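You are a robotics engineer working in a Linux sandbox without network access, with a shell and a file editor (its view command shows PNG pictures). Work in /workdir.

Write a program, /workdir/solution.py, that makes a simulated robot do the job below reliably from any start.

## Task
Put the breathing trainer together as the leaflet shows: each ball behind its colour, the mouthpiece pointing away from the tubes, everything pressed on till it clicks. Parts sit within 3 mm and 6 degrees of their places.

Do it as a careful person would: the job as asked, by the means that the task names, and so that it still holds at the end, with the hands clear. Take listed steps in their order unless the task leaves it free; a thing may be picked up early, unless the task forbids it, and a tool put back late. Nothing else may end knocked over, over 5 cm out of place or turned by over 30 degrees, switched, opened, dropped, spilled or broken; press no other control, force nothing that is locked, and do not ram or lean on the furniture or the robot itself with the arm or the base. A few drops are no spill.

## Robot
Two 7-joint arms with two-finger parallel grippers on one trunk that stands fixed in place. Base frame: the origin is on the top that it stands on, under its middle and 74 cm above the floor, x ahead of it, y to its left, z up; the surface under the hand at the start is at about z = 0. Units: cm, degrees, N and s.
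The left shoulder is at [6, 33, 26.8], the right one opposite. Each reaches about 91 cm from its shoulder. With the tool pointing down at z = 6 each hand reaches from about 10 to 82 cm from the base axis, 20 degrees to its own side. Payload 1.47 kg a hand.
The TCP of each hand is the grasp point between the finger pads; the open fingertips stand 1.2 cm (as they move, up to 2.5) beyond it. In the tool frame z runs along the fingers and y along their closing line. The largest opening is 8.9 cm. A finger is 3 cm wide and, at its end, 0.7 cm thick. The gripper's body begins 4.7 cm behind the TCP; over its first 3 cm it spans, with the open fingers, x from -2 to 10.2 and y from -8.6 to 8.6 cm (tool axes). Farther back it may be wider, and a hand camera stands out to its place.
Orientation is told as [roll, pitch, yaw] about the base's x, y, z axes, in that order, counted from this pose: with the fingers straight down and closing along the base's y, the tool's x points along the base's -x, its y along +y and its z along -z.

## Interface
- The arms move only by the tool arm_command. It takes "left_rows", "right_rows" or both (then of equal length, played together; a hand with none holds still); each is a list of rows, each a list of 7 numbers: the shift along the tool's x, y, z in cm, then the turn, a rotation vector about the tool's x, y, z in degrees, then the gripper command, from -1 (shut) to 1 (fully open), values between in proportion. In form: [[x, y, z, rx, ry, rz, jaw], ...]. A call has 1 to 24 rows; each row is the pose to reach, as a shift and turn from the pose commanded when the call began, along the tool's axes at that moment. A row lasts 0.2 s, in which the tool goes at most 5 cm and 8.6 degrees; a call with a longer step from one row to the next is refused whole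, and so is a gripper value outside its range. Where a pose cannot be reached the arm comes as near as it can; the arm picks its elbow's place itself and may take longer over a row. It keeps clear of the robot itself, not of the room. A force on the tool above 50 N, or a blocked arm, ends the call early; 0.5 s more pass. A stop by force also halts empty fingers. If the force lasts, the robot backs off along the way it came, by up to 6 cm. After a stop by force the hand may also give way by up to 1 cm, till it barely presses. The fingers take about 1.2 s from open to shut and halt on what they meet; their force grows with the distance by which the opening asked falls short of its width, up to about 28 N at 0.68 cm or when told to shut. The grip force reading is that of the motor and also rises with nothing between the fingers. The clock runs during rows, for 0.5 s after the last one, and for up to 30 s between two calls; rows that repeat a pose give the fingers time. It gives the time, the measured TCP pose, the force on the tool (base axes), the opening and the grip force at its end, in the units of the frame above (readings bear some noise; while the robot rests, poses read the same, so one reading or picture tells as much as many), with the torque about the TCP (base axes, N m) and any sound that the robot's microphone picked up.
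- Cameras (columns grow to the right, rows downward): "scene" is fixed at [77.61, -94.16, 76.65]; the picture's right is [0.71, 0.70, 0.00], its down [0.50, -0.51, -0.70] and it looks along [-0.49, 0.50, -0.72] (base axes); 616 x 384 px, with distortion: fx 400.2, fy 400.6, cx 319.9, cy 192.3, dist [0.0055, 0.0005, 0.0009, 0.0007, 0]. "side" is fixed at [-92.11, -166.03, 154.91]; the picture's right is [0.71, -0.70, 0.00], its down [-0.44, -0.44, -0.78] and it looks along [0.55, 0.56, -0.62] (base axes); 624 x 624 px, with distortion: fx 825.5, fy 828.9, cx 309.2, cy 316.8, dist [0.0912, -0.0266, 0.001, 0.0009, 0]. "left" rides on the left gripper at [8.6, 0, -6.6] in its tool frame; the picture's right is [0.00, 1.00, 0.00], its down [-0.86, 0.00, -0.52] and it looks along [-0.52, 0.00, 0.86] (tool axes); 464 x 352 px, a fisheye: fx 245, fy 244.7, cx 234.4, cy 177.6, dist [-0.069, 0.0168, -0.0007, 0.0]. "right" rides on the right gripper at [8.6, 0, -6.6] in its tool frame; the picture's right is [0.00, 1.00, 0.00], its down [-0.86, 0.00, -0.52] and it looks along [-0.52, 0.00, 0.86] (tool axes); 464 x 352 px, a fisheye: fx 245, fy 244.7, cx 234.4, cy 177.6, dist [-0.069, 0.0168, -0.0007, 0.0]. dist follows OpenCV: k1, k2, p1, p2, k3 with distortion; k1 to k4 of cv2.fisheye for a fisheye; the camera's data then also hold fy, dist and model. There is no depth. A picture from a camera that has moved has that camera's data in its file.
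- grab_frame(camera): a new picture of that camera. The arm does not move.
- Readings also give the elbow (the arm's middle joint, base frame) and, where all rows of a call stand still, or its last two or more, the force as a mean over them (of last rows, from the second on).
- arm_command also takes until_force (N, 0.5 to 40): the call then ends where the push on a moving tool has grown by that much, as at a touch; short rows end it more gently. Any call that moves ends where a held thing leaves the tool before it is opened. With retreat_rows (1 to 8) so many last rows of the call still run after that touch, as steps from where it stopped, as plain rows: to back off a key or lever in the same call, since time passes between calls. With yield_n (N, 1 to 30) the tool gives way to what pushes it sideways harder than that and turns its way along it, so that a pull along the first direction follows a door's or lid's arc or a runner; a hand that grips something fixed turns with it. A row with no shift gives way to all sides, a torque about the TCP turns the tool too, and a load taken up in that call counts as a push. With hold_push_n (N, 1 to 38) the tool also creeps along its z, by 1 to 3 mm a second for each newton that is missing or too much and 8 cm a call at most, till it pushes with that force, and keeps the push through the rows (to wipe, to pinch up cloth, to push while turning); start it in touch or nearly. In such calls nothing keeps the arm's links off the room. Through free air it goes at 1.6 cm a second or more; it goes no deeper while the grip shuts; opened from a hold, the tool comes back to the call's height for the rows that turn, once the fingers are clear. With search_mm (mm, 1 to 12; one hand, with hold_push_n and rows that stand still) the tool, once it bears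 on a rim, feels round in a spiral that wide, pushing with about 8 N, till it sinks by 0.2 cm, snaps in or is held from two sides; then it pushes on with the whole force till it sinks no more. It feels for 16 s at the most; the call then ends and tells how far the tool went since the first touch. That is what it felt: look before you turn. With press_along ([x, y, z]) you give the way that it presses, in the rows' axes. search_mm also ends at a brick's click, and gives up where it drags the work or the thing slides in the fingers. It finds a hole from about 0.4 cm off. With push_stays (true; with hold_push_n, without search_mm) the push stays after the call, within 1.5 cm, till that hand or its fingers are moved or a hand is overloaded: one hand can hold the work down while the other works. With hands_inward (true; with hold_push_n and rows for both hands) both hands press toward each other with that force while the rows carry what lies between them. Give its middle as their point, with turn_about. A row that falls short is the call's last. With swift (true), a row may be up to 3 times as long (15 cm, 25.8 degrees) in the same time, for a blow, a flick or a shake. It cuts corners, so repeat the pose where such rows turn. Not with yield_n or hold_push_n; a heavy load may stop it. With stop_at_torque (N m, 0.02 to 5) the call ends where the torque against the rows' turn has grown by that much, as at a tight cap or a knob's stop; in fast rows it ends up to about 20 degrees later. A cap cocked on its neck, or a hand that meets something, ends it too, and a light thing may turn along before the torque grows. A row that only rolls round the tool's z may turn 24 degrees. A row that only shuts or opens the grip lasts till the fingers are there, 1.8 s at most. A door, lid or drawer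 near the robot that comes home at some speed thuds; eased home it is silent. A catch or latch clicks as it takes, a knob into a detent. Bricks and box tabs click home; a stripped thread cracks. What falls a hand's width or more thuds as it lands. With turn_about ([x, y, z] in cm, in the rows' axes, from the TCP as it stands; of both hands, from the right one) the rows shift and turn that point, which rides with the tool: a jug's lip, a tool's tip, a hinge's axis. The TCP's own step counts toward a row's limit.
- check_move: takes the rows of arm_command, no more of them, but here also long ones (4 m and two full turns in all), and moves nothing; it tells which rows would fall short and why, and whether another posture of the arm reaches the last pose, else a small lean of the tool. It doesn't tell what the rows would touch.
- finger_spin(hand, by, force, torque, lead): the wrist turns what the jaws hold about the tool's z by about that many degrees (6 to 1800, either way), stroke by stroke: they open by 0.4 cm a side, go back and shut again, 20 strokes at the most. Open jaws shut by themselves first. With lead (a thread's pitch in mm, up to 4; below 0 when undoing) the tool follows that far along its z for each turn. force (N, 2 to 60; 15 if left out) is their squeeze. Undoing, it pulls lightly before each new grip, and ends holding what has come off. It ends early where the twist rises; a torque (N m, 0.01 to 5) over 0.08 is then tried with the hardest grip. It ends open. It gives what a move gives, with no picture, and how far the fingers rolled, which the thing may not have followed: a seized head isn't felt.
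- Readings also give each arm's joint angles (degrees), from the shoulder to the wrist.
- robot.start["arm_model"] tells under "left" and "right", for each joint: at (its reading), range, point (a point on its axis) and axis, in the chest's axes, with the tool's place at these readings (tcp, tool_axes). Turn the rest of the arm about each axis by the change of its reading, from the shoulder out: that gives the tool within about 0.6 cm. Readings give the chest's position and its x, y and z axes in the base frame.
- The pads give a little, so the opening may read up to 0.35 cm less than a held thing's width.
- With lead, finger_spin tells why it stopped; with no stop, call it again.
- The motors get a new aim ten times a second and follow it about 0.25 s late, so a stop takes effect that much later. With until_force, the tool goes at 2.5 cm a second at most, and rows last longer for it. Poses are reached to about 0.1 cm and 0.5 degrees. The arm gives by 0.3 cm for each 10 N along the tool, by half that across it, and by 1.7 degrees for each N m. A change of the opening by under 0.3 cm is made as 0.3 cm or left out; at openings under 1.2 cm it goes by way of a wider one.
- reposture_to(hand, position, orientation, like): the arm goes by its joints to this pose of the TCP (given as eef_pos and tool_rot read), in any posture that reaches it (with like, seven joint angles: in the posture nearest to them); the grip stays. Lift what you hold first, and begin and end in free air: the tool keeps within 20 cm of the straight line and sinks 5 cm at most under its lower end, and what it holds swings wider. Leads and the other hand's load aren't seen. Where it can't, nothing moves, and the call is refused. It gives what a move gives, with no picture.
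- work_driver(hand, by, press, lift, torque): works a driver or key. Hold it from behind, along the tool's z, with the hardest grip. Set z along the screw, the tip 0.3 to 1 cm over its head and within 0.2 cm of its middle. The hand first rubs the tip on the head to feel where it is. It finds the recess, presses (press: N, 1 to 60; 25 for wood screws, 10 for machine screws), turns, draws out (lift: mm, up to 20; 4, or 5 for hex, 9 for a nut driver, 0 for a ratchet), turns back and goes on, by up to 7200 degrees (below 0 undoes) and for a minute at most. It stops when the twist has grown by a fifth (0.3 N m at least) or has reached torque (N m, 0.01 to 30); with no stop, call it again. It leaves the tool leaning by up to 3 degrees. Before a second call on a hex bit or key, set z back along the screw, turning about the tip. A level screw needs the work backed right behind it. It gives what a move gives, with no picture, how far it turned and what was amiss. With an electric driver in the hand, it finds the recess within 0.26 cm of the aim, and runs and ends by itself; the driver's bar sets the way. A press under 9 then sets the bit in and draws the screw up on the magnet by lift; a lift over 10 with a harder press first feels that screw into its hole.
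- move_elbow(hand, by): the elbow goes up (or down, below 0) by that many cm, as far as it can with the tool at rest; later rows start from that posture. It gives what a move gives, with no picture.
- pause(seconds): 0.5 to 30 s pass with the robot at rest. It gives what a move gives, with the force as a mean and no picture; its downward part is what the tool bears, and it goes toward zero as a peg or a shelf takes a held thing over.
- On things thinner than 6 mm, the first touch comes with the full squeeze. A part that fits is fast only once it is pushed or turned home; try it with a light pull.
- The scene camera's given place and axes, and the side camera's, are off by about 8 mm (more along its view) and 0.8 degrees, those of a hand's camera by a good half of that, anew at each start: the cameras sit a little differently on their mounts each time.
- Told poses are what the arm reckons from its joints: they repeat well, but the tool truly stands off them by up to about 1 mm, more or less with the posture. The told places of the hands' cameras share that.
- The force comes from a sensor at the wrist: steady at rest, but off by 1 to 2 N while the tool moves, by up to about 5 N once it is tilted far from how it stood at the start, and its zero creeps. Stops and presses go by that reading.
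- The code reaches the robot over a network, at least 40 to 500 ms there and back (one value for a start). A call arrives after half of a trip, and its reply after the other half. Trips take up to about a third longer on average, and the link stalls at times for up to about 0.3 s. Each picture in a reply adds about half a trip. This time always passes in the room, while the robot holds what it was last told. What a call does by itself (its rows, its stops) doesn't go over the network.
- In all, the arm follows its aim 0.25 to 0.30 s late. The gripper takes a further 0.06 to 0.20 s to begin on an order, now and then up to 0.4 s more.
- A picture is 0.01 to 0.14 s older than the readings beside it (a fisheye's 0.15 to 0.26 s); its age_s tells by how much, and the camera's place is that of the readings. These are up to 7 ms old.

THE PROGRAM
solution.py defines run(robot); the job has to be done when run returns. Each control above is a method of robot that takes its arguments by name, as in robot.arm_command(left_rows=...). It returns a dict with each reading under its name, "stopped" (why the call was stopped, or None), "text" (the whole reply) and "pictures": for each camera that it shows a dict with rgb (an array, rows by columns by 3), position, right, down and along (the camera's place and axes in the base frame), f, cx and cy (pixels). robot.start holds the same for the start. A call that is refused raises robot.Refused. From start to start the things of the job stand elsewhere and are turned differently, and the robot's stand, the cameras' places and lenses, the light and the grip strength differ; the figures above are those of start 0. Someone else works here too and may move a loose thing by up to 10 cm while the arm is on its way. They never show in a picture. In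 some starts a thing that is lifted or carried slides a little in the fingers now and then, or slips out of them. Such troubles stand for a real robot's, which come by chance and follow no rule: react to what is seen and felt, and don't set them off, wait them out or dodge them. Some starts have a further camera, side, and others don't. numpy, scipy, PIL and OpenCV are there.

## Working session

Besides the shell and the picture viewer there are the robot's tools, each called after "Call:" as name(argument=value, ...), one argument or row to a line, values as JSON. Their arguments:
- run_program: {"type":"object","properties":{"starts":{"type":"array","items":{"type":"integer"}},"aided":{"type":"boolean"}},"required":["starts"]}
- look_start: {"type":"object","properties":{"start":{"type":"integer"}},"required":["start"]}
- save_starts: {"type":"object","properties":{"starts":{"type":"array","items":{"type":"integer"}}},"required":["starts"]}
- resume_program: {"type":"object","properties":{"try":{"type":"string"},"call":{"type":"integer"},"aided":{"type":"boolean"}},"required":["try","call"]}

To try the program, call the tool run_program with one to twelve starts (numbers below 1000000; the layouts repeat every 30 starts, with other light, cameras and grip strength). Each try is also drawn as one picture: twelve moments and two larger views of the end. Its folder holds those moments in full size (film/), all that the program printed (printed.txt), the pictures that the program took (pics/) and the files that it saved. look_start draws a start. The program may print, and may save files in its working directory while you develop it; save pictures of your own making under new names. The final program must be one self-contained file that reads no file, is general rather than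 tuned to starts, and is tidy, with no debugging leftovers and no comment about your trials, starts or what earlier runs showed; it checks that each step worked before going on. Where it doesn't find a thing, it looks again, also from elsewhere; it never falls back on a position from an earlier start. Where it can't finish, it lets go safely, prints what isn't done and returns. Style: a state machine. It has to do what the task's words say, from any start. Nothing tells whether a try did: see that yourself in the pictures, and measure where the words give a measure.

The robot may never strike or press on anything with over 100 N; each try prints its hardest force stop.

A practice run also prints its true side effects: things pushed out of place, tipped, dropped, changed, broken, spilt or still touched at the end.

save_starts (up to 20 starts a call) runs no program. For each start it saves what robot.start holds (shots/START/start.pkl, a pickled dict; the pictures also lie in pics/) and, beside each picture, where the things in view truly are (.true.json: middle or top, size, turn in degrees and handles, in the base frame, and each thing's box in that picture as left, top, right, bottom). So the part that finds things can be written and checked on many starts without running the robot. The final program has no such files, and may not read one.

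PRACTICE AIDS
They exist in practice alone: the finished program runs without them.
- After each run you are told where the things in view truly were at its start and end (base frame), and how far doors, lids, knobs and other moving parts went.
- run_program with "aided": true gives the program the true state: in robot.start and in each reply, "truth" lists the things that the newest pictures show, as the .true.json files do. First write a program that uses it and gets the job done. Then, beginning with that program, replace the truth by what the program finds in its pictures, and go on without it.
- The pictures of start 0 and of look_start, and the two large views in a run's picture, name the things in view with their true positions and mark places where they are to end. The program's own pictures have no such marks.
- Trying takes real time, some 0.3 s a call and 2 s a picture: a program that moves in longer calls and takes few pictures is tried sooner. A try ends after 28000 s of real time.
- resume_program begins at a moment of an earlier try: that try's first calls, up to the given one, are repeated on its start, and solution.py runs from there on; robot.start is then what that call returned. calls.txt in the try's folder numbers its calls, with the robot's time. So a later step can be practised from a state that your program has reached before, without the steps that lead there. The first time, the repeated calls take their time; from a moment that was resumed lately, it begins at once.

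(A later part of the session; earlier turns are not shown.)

```bash
cd /workdir && cat src/f_scene.py
```

```text
# ---------------------------------------------------------------- what is on the table

TABLE_AREA = ((-6.0, -96.0), (72.0, 36.0))
SURE_TABLE = ((12.0, -48.0), (42.0, -2.0))
TALLEST = 14.5
LEAFLET_WIDTH = 42.0
LEAFLET_TILT = 30.3
LEAFLET_LENGTH = 31.0
UNKNOWN_STANDS = [box(60, 160, 0, 27, 72, -30)]
ON_FLOOR = np.array([1.0, 1.0, 0, 0, 0, 10])
NEAR_FLOOR = ON_FLOOR + (0, 0, 0.4, 0, 0, 0)
TIPPED = NEAR_FLOOR + (0, 0, 0, 4, 4, 0)
ACROSS_SIGHT = unit(np.cross(ALONG_Y, -CAMERA[:3, 3]))


def around(point, reach):
    return point[:2] - reach, point[:2] + reach


def colour_cast(views):
    """The table's colour as the camera renders it; the pictures are divided by it."""
    cells = Grid(*SURE_TABLE, 1.0).points().reshape(-1, 3)
    samples = []
    for view in views:
        pixels = view.pixels(cells)
        pixels = pixels[view.shows(pixels) & unblocked(view.camera[:3, 3], cells, view.blockers)].astype(int)
        samples.append(view.picture["rgb"][pixels[:, 1], pixels[:, 0]] + 1.0)
    colours = np.vstack(samples)
    return np.median(colours / colours.mean(axis=1, keepdims=True), axis=0)


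def bare_table(grid, views):
    """The cells that some view shows as part of the table's wide, even top."""
    (x0, y0), (x1, y1) = SURE_TABLE
    seeds = (grid.x > x0) & (grid.x < x1) & (grid.y > y0) & (grid.y < y1)
    bare, patches = np.zeros(seeds.shape, bool), []
    for view in views:
        shades = np.log(view.picture["rgb"] + 8.0).transpose(2, 0, 1)
        even = np.max([ndimage.gaussian_gradient_magnitude(shade, 1.3) for shade in shades], axis=0) < 0.016
        even &= abs(view.channel("blue")) < 0.12
        labels = ndimage.label(ndimage.binary_opening(even, iterations=2))[0]
        labels, weight = grid.project(view, labels.astype(np.float32), 0.0)
        patches.append(np.where((weight > 0.04) & (labels == labels.round()), labels, 0).astype(int))
    for labels in patches * 2:
        votes = np.bincount(labels[seeds | bare], minlength=labels.max() + 1)
        votes[0] = 0
        bare |= (votes > max(0.25 * votes.max(), 40))[labels]
    return bare


def stands(grid, bare):
    """The leaflet and other sheets that stand at the back, found as long straight borders of the bare table."""
    along = np.linspace(-0.5, 0.5, 21) * (LEAFLET_WIDTH - 2)
    end = LEAFLET_WIDTH / 2
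    inner = [(x, y) for x in (0, 1, 5) for y in along]
    outer = [(x, y) for x in (-1, -2, -2) for y in along]
    for side in (1, -1):
        inner += [(x, side * (end - 1.5)) for x in range(1, 8)]
        outer += [(x, side * (end + 2)) for x in range(1, 8)]
    yaws = np.arange(-24, 25, 2)
    scores = np.array([grid.contrast(1.0 - bare, inner @ turn.T, [outer @ turn.T], 1.0)
                       for turn in rot_z(yaws)[:, :2, :2]])
    feet = []
    for x, y, layer in grid.peaks(scores * (grid.x > 33) * (grid.x < 58), 20, 0.4):
        if all(abs(y - foot[1, 3]) > LEAFLET_WIDTH for foot in feet):
            feet.append(level(x, y, 0, yaws[layer]))
    sheet = [box(12, LEAFLET_WIDTH + 2, 0, LEAFLET_LENGTH, 6)]
    found = [solid for foot in feet for solid in put(foot @ pose(turn=rot_y(LEAFLET_TILT)), sheet)]
    return found if any(foot[1, 3] < 5 for foot in feet) else UNKNOWN_STANDS


def rest_of(kind, frame):
    axes = slice(2 if kind.form else 0, 3)
    return min(kind.rests, key=lambda rest: norm(rest.pose[2, axes] - frame[2, axes]))


def settled(kind, frame):
    """A pose, moved up or down to rest on the nearest floor."""
    floors = FLOORS[:1] if kind is BASE or kind is TRAY else FLOORS
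    gaps = floors + apply(rest_of(kind, frame).pose, kind.shape[0].centre)[2] - apply(frame, kind.shape[0].centre)[2]
    return shifted(frame, UP * gaps[np.argmin(abs(gaps))])


class Thing:
    def __init__(self, kind, frame):
        self.kind, self.pose = kind, frame
        self.is_sure = False

    @property
    def centre(self):
        return apply(self.pose, self.kind.shape[0].centre)

    @property
    def is_upright(self):
        return rest_of(self.kind, self.pose) is self.kind.rests[0]

    def count_in(self, things):
        """How many of some things are of this one's kind and at its place."""
        return sum(other.kind is self.kind and norm(other.centre - self.centre) < 2.6 for other in things)


class Scene:
    """Where things are, as far as that is known. Seated parts ride on the base."""

    def __init__(self):
        self.grid = Grid(*TABLE_AREA, 0.75)
        self.bare = np.zeros(self.grid.x.shape, bool)
        self.stands = UNKNOWN_STANDS
        self.loose = []
        self.seated = []
        self.last_seen = {}
        self.mirages = []

    def of_kind(self, kind):
        return [thing for thing in self.loose if thing.kind is kind]

    def things(self, *without):
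        things = [thing for thing in self.loose if thing not in without]
        return things + [Thing(step.kind, base.pose @ step.seat)
                         for base in things if base.kind is BASE for step in self.seated]

    def solids(self, *without):
        return ROBOT_SOLIDS + self.stands + [
            solid for thing in self.things(*without) for solid in put(thing.pose, thing.kind.solids)]

    def overhead(self):
        """The obstacles for moves that pass over everything on the table, wherever it may be by now."""
        return Obstacles(ROBOT_SOLIDS + self.stands + [box(300, 300, -5, TALLEST)])

    def blockers(self, *without):
        return [pair for thing in self.things(*without) if thing.kind is not TRAY
                for pair in bodies_at(thing.pose, thing.kind.shape)]

    def add(self, thing):
        """Notes a thing; the table under it counts as bare for when it has gone."""
        self.loose.append(thing)
        self.bare |= Obstacles(put(thing.pose, thing.kind.solids)).distance(self.grid.points(0.5)) < 2.5

    def forget(self, thing):
        self.loose.remove(thing)
        if thing.is_sure or thing.kind.name not in self.last_seen:
            self.last_seen[thing.kind.name] = thing.centre
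        if not thing.is_sure:
            self.mirages.append(thing)

    def clearance(self, without):
        """For each cell: how far it is from anything that stands on the table, and from the table's edge."""
        to_unknown = ndimage.distance_transform_edt(np.pad(self.bare, 1))[1:-1, 1:-1] * self.grid.cell
        return np.minimum(to_unknown, Obstacles(self.solids(without)).distance(self.grid.points(0.5)))

    def map_table(self, views):
        self.bare = bare_table(self.grid, views)
        self.stands = stands(self.grid, self.bare)

    def fit(self, thing, views, spans):
        """Fits a thing to the views nearest to it; it may shift on its floor and turn about the vertical.

        Two or more views also tell which floor that is, and how far a fallen thing is tipped.
        """
        kind, rest = thing.kind, rest_of(thing.kind, thing.pose)
        shape, spins = rest.shape or kind.shape, (1, 1, 1, 1, 1, rest.period > 0)
        nearest = sorted(views, key=lambda view: apart(view.camera, thing.pose))[:3]
        blockers = [pair for pair in self.blockers() if pair[0] is not thing.pose]
        if len(views) == 1 and kind is not BASE:
            return fit_shape(shape, thing.pose, nearest, ON_FLOOR * spins, blockers, spans)
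        free = fit_shape(shape, thing.pose, nearest, NEAR_FLOOR * spins if thing.is_upright else TIPPED, blockers, spans)
        if not believable(kind, free, 0.6):
            return free
        resting = fit_shape(shape, settled(kind, free.pose), nearest, ON_FLOOR * spins, blockers, spans[-2:])
        return free._replace(pose=resting.pose)

    def track(self, thing, views):
        """Corrects a thing's pose by the views; False if the last of them does not show it there."""
        fit = self.fit(thing, views[-1:], (10, 5, 2))
        if not believable(thing.kind, fit, 0.85):
            return False
        if len(views) > 1:
            joint = self.fit(thing, views, (6, 3, 2))
            fit = joint if joint.score > 0.75 * fit.score else fit
        thing.pose, thing.is_sure = fit.pose, True
        return True

    def has_room(self, thing):
        """Whether a thing can be at its pose without reaching into another."""
        others = Obstacles(self.solids(*self.of_kind(TRAY)))
        inner = skin(put(thing.pose, thing.kind.solids))
        return others.distance(inner + (thing.centre - inner) * 0.2).min() > -0.2

    def on_pegs(self, views):
        """Fits of a tube on each of the tray's pegs, by the view that shows it best."""
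        return [max((self.fit(Thing(TUBE, tray.pose @ level(*peg, TRAY_TOP)), [view], (6, 4, 2)) for view in views),
                    key=lambda fit: fit.score * (fit.seen >= 20)) for tray in self.of_kind(TRAY) for peg in PEGS]

    def spot(self, kind, views, area):
        """The things of a kind that the views show and that are not noted yet, the likeliest first."""
        fits = [self.fit(Thing(kind, guess), views, (6, 4, 2)) for rest in kind.rests for floor in rest.floors
                for guess in likely_poses(rest.shape or kind.shape, rest, floor, views, *area)]
        fits = (self.on_pegs(views) if kind is TUBE else []) + sorted(fits, key=lambda fit: -fit.score)
        found = []
        for fit in fits:
            thing = Thing(kind, fit.pose)
            if not thing.count_in(self.things() + found) and thing.count_in(self.mirages) < 2 and self.has_room(thing):
                if believable(kind, fit):
                    found.append(thing)
                elif believable(kind, fit, 0.6) and kind is not TUBE:
                    self.last_seen.setdefault(kind.name, thing.centre)
        return found

    def study(self, thing, views):
        """Finds out afresh how a thing lies; False if the views do not show it at about its place."""
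        self.loose.remove(thing)
        found = [other for other in self.spot(thing.kind, views, around(thing.centre, 5)) if other.count_in([thing])]
        self.loose.append(thing)
        if found:
            thing.pose, thing.is_sure = found[0].pose, True
        return bool(found)

    def update(self, views, area, wanted):
        """Brings an area up to date: forgets what has gone, and looks for what is missing of each kind."""
        for kind, count in wanted if views else ():
            for thing in self.of_kind(kind):
                if (area[0] < thing.centre[:2]).all() and (thing.centre[:2] < area[1]).all():
                    fit = self.fit(thing, views, (6, 4, 2))
                    if fit.seen > 60 and fit.score < kind.least_score / 2:
                        self.forget(thing)
            missing = count - len(self.of_kind(kind))
            for thing in self.spot(kind, views, area)[:missing] if missing > 0 else ():
                self.add(thing)

    def misfit(self, step, views):
        """How a seated part lies in the views: the fit, and its shift and turn from the seat."""
        seat = self.of_kind(BASE)[0].pose @ step.seat
        blockers = [pair for pair in self.blockers() if not np.allclose(pair[0], seat)]
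        turns = np.multiply((2, 2, 0 if step.kind.form else 4), step.kind.form != "ball")
        fit = fit_shape(step.kind.shape, seat, views, (0.2, 0.2, 0.3, *turns), blockers, (5, 3, 2))
        return fit, step_between(seat, fit.pose)


def believable(kind, fit, strictness=1.0):
    return fit.score > kind.least_score * strictness and fit.seen >= 20


class Hold:
    """How a part sits in the fingers: its pose in the tool's frame.

    The camera sees it a little off that pose. This bias is learnt from a first view, before the part is lifted.
    """

    def __init__(self, route, frame, view, blockers):
        self.kind, self.grip, self.pose, self.bias = route.kind, route.grip, frame, np.eye(4)
        self.shape = self.kind.held_shape or self.kind.shape
        first = self._fit(view, blockers, (0.3, 0.2, 0.3, 1, 1, 0 if self.kind.form else 1))
        self.first_score = first.score
        if believable(self.kind, first):
            self.bias = first.pose @ inv(frame)
        self.first_match = self._match(view, blockers) or 1.0

    def _match(self, view, blockers):
        """The share of the part's edges that are still in their place in the picture; None if they are hidden."""
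        frame, hits = view.tool @ self.bias @ self.pose, []
        for piece in self.shape[:1] if self.kind is TUBE else self.shape:
            _, pixels, normals = edge_samples(piece, self.shape, frame, view, blockers)
            if piece.channel and len(pixels):
                hits += list(abs(edge_offsets(view, piece, pixels, normals, 3)) < 1.2)
        return np.mean(hits) if len(hits) > 10 else None

    def _fit(self, view, blockers, freedom, slide=np.eye(4), spans=(6, 3, 2)):
        middle = view.tool @ pose(apply(self.bias @ self.pose, self.grip.point))
        guess = middle @ slide @ inv(middle) @ view.tool @ self.bias @ self.pose
        pivot = middle @ pose(turn=rot_y(bearing(self.pose[(2, 0), 2])))
        turns = self.kind.form != "ball"
        fit = fit_shape(self.shape, guess, [view], np.multiply(freedom, (1, 1, 1, turns, turns, turns)),
                        blockers, spans, pivot)
        return fit._replace(pose=inv(view.tool) @ fit.pose)

    def update(self, view, blockers):
        """Follows a slide between the pads, if the view clearly shows one."""
        match = self._match(view, blockers)
        if match is None or match > self.first_match * (0.4 if self.kind is TUBE else 0.8):
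            return
        freedom = (0.15, 0, 0.15, 0, 1.5, 3 * self.grip.rolls)
        best = self._fit(view, blockers, freedom, spans=(10, 5, 2))
        if best.seen >= 20 and best.score < 0.7 * self.first_score:
            for far, tip in product((0, -0.5, 0.5, -1, 1, -1.5, 1.5), (0, -10, 10, -22, 22)):
                fit = self._fit(view, blockers, freedom, pose(far * ACROSS_SIGHT, rot_y(tip)), (10, 5, 2))
                if believable(self.kind, fit) and fit.score > max(best.score + 0.05, 0.8 * self.first_score):
                    best = fit
        frame, marks = inv(self.bias) @ best.pose, [(0, 0, 0), self.grip.point, self.shape[-1].centre]
        if believable(self.kind, best) and norm(apply(frame, marks) - apply(self.pose, marks), axis=1).max() > 0.15:
            self.pose = frame
```

```bash
cd /workdir && cat src/g_plan.py
```

```text
# ---------------------------------------------------------------- planning

WAY_ROOM = 2.0
LEANS = (0, 11, -11, 22, -22, 31, -31, 40, -40, -52, -58)
MOST_LEAN = 62
MOST_SLIDE = 0.9
OPENING = 1.6
RELEASE = 1.0
SLACK = 0.2
REGRASP_COST = 3.0
ENTERED = 0.3


def room_at(joints, balls, obstacles):
    tool = link_poses(joints)[7]
    return min(hand_room([tool], balls, obstacles)[0], arm_room(joints, balls, obstacles))


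def swing_is_clear(start, end, balls, obstacles):
    """Whether the straight way in joint space stays near the straight line and clear of everything."""
    postures = np.linspace(start, end, int(abs(end - start).max() / 4) + 4)
    tools = np.array([link_poses(joints)[7] for joints in postures])
    track = tools[:, :3, 3]
    if norm(track - np.linspace(track[0], track[-1], len(track)), axis=1).max() > 17:
        return False
    if track[:, 2].min() < min(track[0, 2], track[-1, 2]) - 3:
        return False
    room = np.minimum(hand_room(tools, balls, obstacles), [arm_room(q, balls, obstacles) for q in postures])
    return room.min() > min(WAY_ROOM, room[0], room[-1]) - 0.2


def way_stations(start, goal, spares):
    """Postures to go by when the direct swing is not clear: some plain ones, and spare ones strewn round them."""
    def above(joints):
        return posture(shifted(link_poses(joints)[7], 10 * UP))

    def raised(joints):
        heading = bearing(link_poses(joints)[7][:3, 3] - SHOULDER)
        return np.r_[heading, RAISED_JOINTS, np.clip(joints[6] + heading - joints[0] - joints[2], -160, 160)]

    first, last = raised(start), raised(goal)
    plain = [q for q in (above(goal), last, (first + last) / 2, first, above(start)) if q is not None]
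    chance = np.random.default_rng(spares)
    strewn = chance.choice([start, goal, *plain], spares) + chance.normal(0, (18, 14, 0, 14, 8, 14, 25), (spares, 7))
    return plain + list(strewn.clip(JOINT_LOW + 8, JOINT_HIGH - 8))


def find_way(start, goal, stations, is_clear):
    """The fewest stations, and then the goal, with a clear swing to each from the one before; empty if none."""
    ways = [[start]]
    for way in ways:
        if is_clear(way[-1], goal):
            return way[1:] + [goal]
        reached = [is_clear(way[-1], station) for station in stations]
        ways += [way + [station] for station in compress(stations, reached)]
        stations = list(compress(stations, np.logical_not(reached)))
    return []


def travel(arm, goal, balls, obstacles):
    """Swings the arm to a posture, by as few stations as keep it clear."""
    refused = []

    def is_clear(start, end):
        untried = all(abs(np.r_[start, end] - swing).max() > 4 for swing in refused)
        return untried and swing_is_clear(start, end, balls, obstacles)

    for spares in (0, 0, 40, 120):
        stations = [q for q in way_stations(arm.joints, goal, spares) if room_at(q, balls, obstacles) > 1.5]
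        for station in find_way(arm.joints, goal, stations, is_clear):
            if not arm.swing(station):
                refused.append(np.r_[arm.joints, station])
                break
            if station is goal:
                return
    raise NoWay("there is no clear way for the arm")


def view_pose(target, heading, distance, slant):
    """The tool pose from which the camera sees a point, clear above the fingers in its picture."""
    turn = tool_turn(heading, slant - 23)
    eye = target + rot_z(heading) @ rot_y(slant) @ UP * distance
    return pose(eye - turn @ CAMERA[:3, 3], turn)


def view_postures(target, heading, distance, slant, balls, obstacles):
    """The clear postures for looking at a point from about that heading, the best first."""
    options = []
    for farther in (0, 5, 10):
        for aside in range(-180, 180, 15):
            joints = posture(view_pose(target, heading + aside, distance + farther, slant))
            if joints is not None and room_at(joints, balls, obstacles) > 1.5:
                options.append((abs(aside) / 40 + farther / 4 + strain(joints), joints))
    return [joints for _, joints in sorted(options, key=lambda option: option[0])]


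# A visit: the hand swings to the hover posture, goes straight down to the tool pose, and comes back up.
# part is the pose of the part that is taken or left there.
Visit = namedtuple("Visit", "tool part hover cost")
Route = namedtuple("Route", "kind grip pick place cost")
Plan = namedtuple("Plan", "thing route to_seat")


def slides(lean, sink, height):
    """How far off the pads' middle to take a point so that their low corner stays less than a height under it."""
    if not lean:
        return 0.0, 0.6, -0.6
    angle = np.radians(abs(lean))
    least = max(PAD_HALF_WIDTH + (sink * np.cos(angle) - height) / np.sin(angle), 0)
    return [-np.sign(lean) * slide for slide in (least, least + 0.4) if slide < MOST_SLIDE]


def grasps(kind, frame):
    """(cost, grip, tool pose) for each way to take a part with a level closing line, the plainest first."""
    options, bottom = [], max(skin(put(frame, kind.solids))[:, 2].min(), 0)
    for rank, grip in enumerate(kind.grips):
        axis = UP if kind.form == "ball" else frame[:3, 2]
        closing = np.cross(axis, UP) if grip.closing is None else frame[:3, :3] @ grip.closing
        if abs(closing[2]) > 0.2:
            continue
        headings = np.arange(0, 360, 15) if norm(closing) < 0.2 else bearing(closing) + np.array([90, -90])
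        contact = apply(frame, grip.point)
        for lean in LEANS:
            for heading, slide in product(headings, slides(lean, grip.sink, contact[2] - bottom - 0.16)):
                tool = pose(contact, tool_turn(heading, lean)) @ pose((slide, 0, grip.sink - tip_reach(grip.width)))
                options.append((rank + abs(lean) / 25 + 1.5 * abs(slide), grip, tool))
    return sorted(options, key=lambda option: option[0])


def laden(gap, kind, hold):
    """Balls that fill the hand together with what it holds."""
    points = skin(put(hold, kind.solids))
    return np.vstack([hand_balls(gap), np.c_[points, np.zeros(len(points)), np.full(len(points), 0.2)]])


def rise_for(tool, balls, height):
    """How far a tool must rise for the hand and its load to pass over that height."""
    return height + 1.5 - (apply(tool, balls[:, :3])[:, 2] - balls[:, 3]).min()


def carry_height(kind):
    return 3.5 if kind.name == BASE.name else TALLEST


def plan_visit(tool, kind, frame, grip, opening, obstacles, slack=0.0):
    """The visit to a tool pose, or None if the hand or the arm lacks more room for it than the slack."""
    fingers = np.vstack([hand_balls(grip.width), hand_balls(grip.width + opening)])
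    if between(tool[:3, 2], -UP) > MOST_LEAN or hand_room([tool], fingers, obstacles)[0] < -slack:
        return None
    rise = max(rise_for(tool, laden(grip.width, kind, inv(tool) @ frame), carry_height(kind)),
               rise_for(tool, fingers, TALLEST), 3.5)
    postures = [posture(shifted(tool, UP * z)) for z in (-0.5, rise / 2, rise)]
    if any(joints is None for joints in postures) or abs(np.diff(postures, axis=0)).max() > 45:
        return None
    room = min(hand_room([shifted(tool, UP * z) for z in np.linspace(0, rise, 9)], fingers, obstacles).min(),
               *(arm_room(joints, fingers, obstacles) for joints in postures))
    if room < -slack:
        return None
    return Visit(tool, frame, postures[-1], strain(np.array(postures)).max() + 2 * max(1 - room, 0) ** 2)


def like_poses(kind, goal, hold):
    """The poses in which a held part fills the same place as at the goal."""
    spins = range(0, 360, 15)
    if kind.form == "ball":
        return [pose(goal[:3, 3], tool_turn(spin, lean) @ hold[:3, :3]) for spin in spins for lean in LEANS[:3]]
    return [goal @ level(yaw=spin) for spin in spins] if kind.form == "round" else [goal]


def shun(tool, failed):
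    """The extra cost of a tool pose that is like some that have failed."""
    return 3 * sum(norm(step_between(tool, other) * (3, 3, 3, 1, 1, 1)) < 25 for other in failed)


def plan_place(kind, grip, hold, goal, obstacles, slack=0.0, failed=()):
    """The best visit that brings a held part to a goal, or None."""
    visits = (plan_visit(frame @ inv(hold), kind, frame, grip, RELEASE, obstacles, slack)
              for frame in like_poses(kind, goal, hold))
    return cheapest(visit._replace(cost=visit.cost + (between(visit.tool[:3, 2], -UP) / 30) ** 2
                                   + shun(visit.tool, failed)) for visit in visits if visit)


def plan_picks(kind, frame, obstacles, failed=()):
    """The best pick for each different hold, as routes without a place. Picks like the failed ones are shunned."""
    best = {}
    for cost, grip, tool in grasps(kind, frame):
        first_column = {"ball": 3, "round": 2}.get(kind.form, 0)
        likeness = (*grip.point, grip.width, *(inv(tool) @ frame)[:3, first_column:].round(1).flat)
        pick = plan_visit(tool, kind, frame, grip, OPENING, obstacles)
        if pick:
            cost += pick.cost + shun(tool, failed)
            if likeness not in best or cost < best[likeness].cost:
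                best[likeness] = Route(kind, grip, pick, None, cost)
    return sorted(best.values(), key=lambda route: route.cost)


def plan_route(picks, goal, obstacles):
    """The best way to go on from one of the picks to a goal, or None."""
    best = None
    for route in picks:
        if best and route.cost >= best.cost:
            break
        place = plan_place(route.kind, route.grip, inv(route.pick.tool) @ route.pick.part, goal, obstacles)
        if place and (not best or route.cost + place.cost < best.cost):
            best = route._replace(place=place, cost=route.cost + place.cost)
    return best


def first_grip(kind):
    return kind._replace(grips=kind.grips[:1])


def plan_seating(picks, goal, obstacles):
    return plan_route([route for route in picks if route.grip is route.kind.grips[0]], goal, obstacles)


def can_grip(kind, frame, opening, obstacles):
    return any(plan_visit(tool, kind, frame, grip, opening, obstacles) for _, grip, tool in grasps(kind, frame))


def free_poses(scene, kind, near, without=None, rest=None):
    """Poses on bare table for a part, the handiest first; upright, if no other rest is given."""
    grid, clearance, rest = scene.grid, scene.clearance(without), rest or kind.rests[0]
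    outline = np.unique(skin(put(rest.pose, kind.solids))[:, :2].round(), axis=0)
    spots = grid.points()[::4, ::4, :2][clearance[::4, ::4] > 3]
    handiness = (abs(norm(spots - SHOULDER[:2], axis=1) - 30) / 8 + norm(spots - near[:2], axis=1) / 15
                 + (18 - spots[:, 0]).clip(0) / 6)
    options = []
    for yaw in range(0, 360, 30) if rest.period else (0,):
        cells = (spots[:, None] + outline @ rot_z(yaw)[:2, :2].T - TABLE_AREA[0]) / grid.cell
        room = read(clearance, cells[..., ::-1]).min(axis=1)
        costs = handiness + (5 - room).clip(0) / 1.5
        options += [(cost, *spot, yaw) for cost, spot in zip(costs[room > 1], spots[room > 1])]
    return [level(x, y, 0, yaw) @ rest.pose for _, x, y, yaw in sorted(options)]


def plan_parking(scene, hold, near):
    """The visit that puts a held part down on some bare table."""
    obstacles = Obstacles(scene.solids())
    for spot in free_poses(scene, hold.kind, near)[:96]:
        visit = plan_place(hold.kind, hold.grip, hold.pose, spot, obstacles, SLACK)
        if visit:
            return visit
    return None


def plan_push(kind, frame, obstacles):
    """The visit that sets the shut fingertips on the top of a part, or None."""
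    top = apply(frame, UP * skin(kind.solids)[:, 2].max())
    tools = (pose(top + UP * (0.6 + 0.015 * lean), tool_turn(heading, lean)) @ level(z=-tip_reach(0))
             for lean in (0, 11, 22, 31) for heading in range(0, 360, 15))
    visits = (plan_visit(tool, kind, frame, Grip(None, None, 0.0, 0.0), 0.0, obstacles) for tool in tools)
    return cheapest(visit._replace(cost=visit.cost + between(visit.tool[:3, 2], -UP) / 8) for visit in visits if visit)


def plan_regrasp(scene, thing, picks, goal):
    """The route to a rest from which a new hold can bring a part to the goal, or a step nearer to that."""
    kind, obstacles = thing.kind, Obstacles(scene.solids(thing))
    ranks = [rest is rest_of(kind, thing.pose) for rest in kind.rests].index(True) + 1
    spots = [free_poses(scene, kind, thing.centre, thing, rest) for rest in kind.rests[:ranks]]

    def ways(picks, ranks, turns):
        """The routes to the first few rests from which there is a way onward, with the cost of that."""
        for rank in range(ranks if picks else 0):
            for number, spot in enumerate(spots[rank][:turns if kind.rests[rank].period else turns // 8]):
                route = plan_route(picks, spot, obstacles)
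                if route and onward(rank, number):
                    yield route._replace(cost=route.cost + onward(rank, number).cost + REGRASP_COST)

    @lru_cache(maxsize=None)
    def onward(rank, number):
        if rank:
            return next(ways(plan_picks(kind, spots[rank][number], obstacles), rank, 16), None)
        return plan_seating(plan_picks(first_grip(kind), spots[0][number], obstacles), goal, obstacles)

    return cheapest(ways(picks, ranks, 96), 5)


def cheapest(options, count=None):
    return min(islice(options, count), key=lambda option: option.cost, default=None)


def assembly(steps):
    """The base and the parts of some steps, as one part."""
    solids = BASE.solids + [solid for step in steps for solid in put(step.seat, step.kind.solids)]
    covered = [step for step in steps if step.kind is COVER]
    grips = [grip._replace(point=apply(step.seat, grip.point)) for step in covered for grip in COVER.grips[:1]]
    return BASE._replace(solids=solids, grips=grips or BASE.grips)


def is_roomy(scene, frame, steps, margin):
    """Whether the hand has room for all steps that are left, with the base at this pose."""
    fixed = [solid._replace(radius=solid.radius + margin) for solid in ROBOT_SOLIDS + scene.stands]
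    return all(can_grip(first_grip(step.kind), frame @ step.release, RELEASE,
                        Obstacles(fixed + put(frame, assembly(steps[:number]).solids)))
               for number, step in reversed(list(enumerate(steps))) if number >= len(scene.seated))


def plan_base_move(scene, base, thing, steps, failed):
    """The route that brings the base to where the rest of the job, and the next part, can be got at."""
    kind, obstacles, bystanders = assembly(scene.seated), Obstacles(scene.solids(base)), scene.solids(base, thing)
    picks = plan_picks(kind, base.pose, obstacles, failed)
    for spot in free_poses(scene, kind, base.centre, base)[:300]:
        route = plan_route(picks, spot, obstacles)
        if route and is_roomy(scene, spot, steps, 2.5) and can_grip(
                thing.kind, thing.pose, OPENING, Obstacles(bystanders + put(spot, kind.solids))):
            return route
    return None


def plan_next(scene, thing, steps, failed):
    """What to move next, by which route, and whether that ends in the part's seat; None if nothing helps."""
    base = scene.of_kind(BASE)[0]
    goal = base.pose @ steps[len(scene.seated)].release
    obstacles = Obstacles(scene.solids(thing))
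    picks = plan_picks(thing.kind, thing.pose, obstacles, failed)
    if not (picks and is_roomy(scene, base.pose, steps, 1.0)):
        route = plan_base_move(scene, base, thing, steps, failed)
        if route:
            return Plan(base, route, False)
    route = plan_seating(picks, goal, obstacles)
    detour = None if route and thing.is_upright else plan_regrasp(scene, thing, picks, goal)
    return Plan(thing, detour, False) if detour else route and Plan(thing, route, True)


# A touch on a seat's rim: where the part was, how high it stood, and the way toward the opening that was felt.
Probe = namedtuple("Probe", "place height toward")


def next_probe(probes):
    """Where the seat's opening most likely is, as a level step from where it was seen."""
    cells = Grid((-0.8, -0.8), (0.81, 0.81), 0.02).points()[..., :2]
    belief = (1 + (norm(cells, axis=2) / 0.25) ** 2) ** -2
    for probe in probes:
        dip = max(other.height for other in probes) - probe.height
        distance = norm(cells - probe.place, axis=2)
        if dip < ENTERED:
            belief *= 1.02 - np.exp(-(distance / 0.09) ** 4)
            belief *= np.exp(0.7 * unit(cells - probe.place) @ probe.toward / max(norm(probe.toward), 1))
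        if dip > 0.08:
            belief *= 0.2 + np.exp(-(distance / 0.2) ** 2)
    return cells.reshape(-1, 2)[ndimage.gaussian_filter(belief, 3).argmax()]
```

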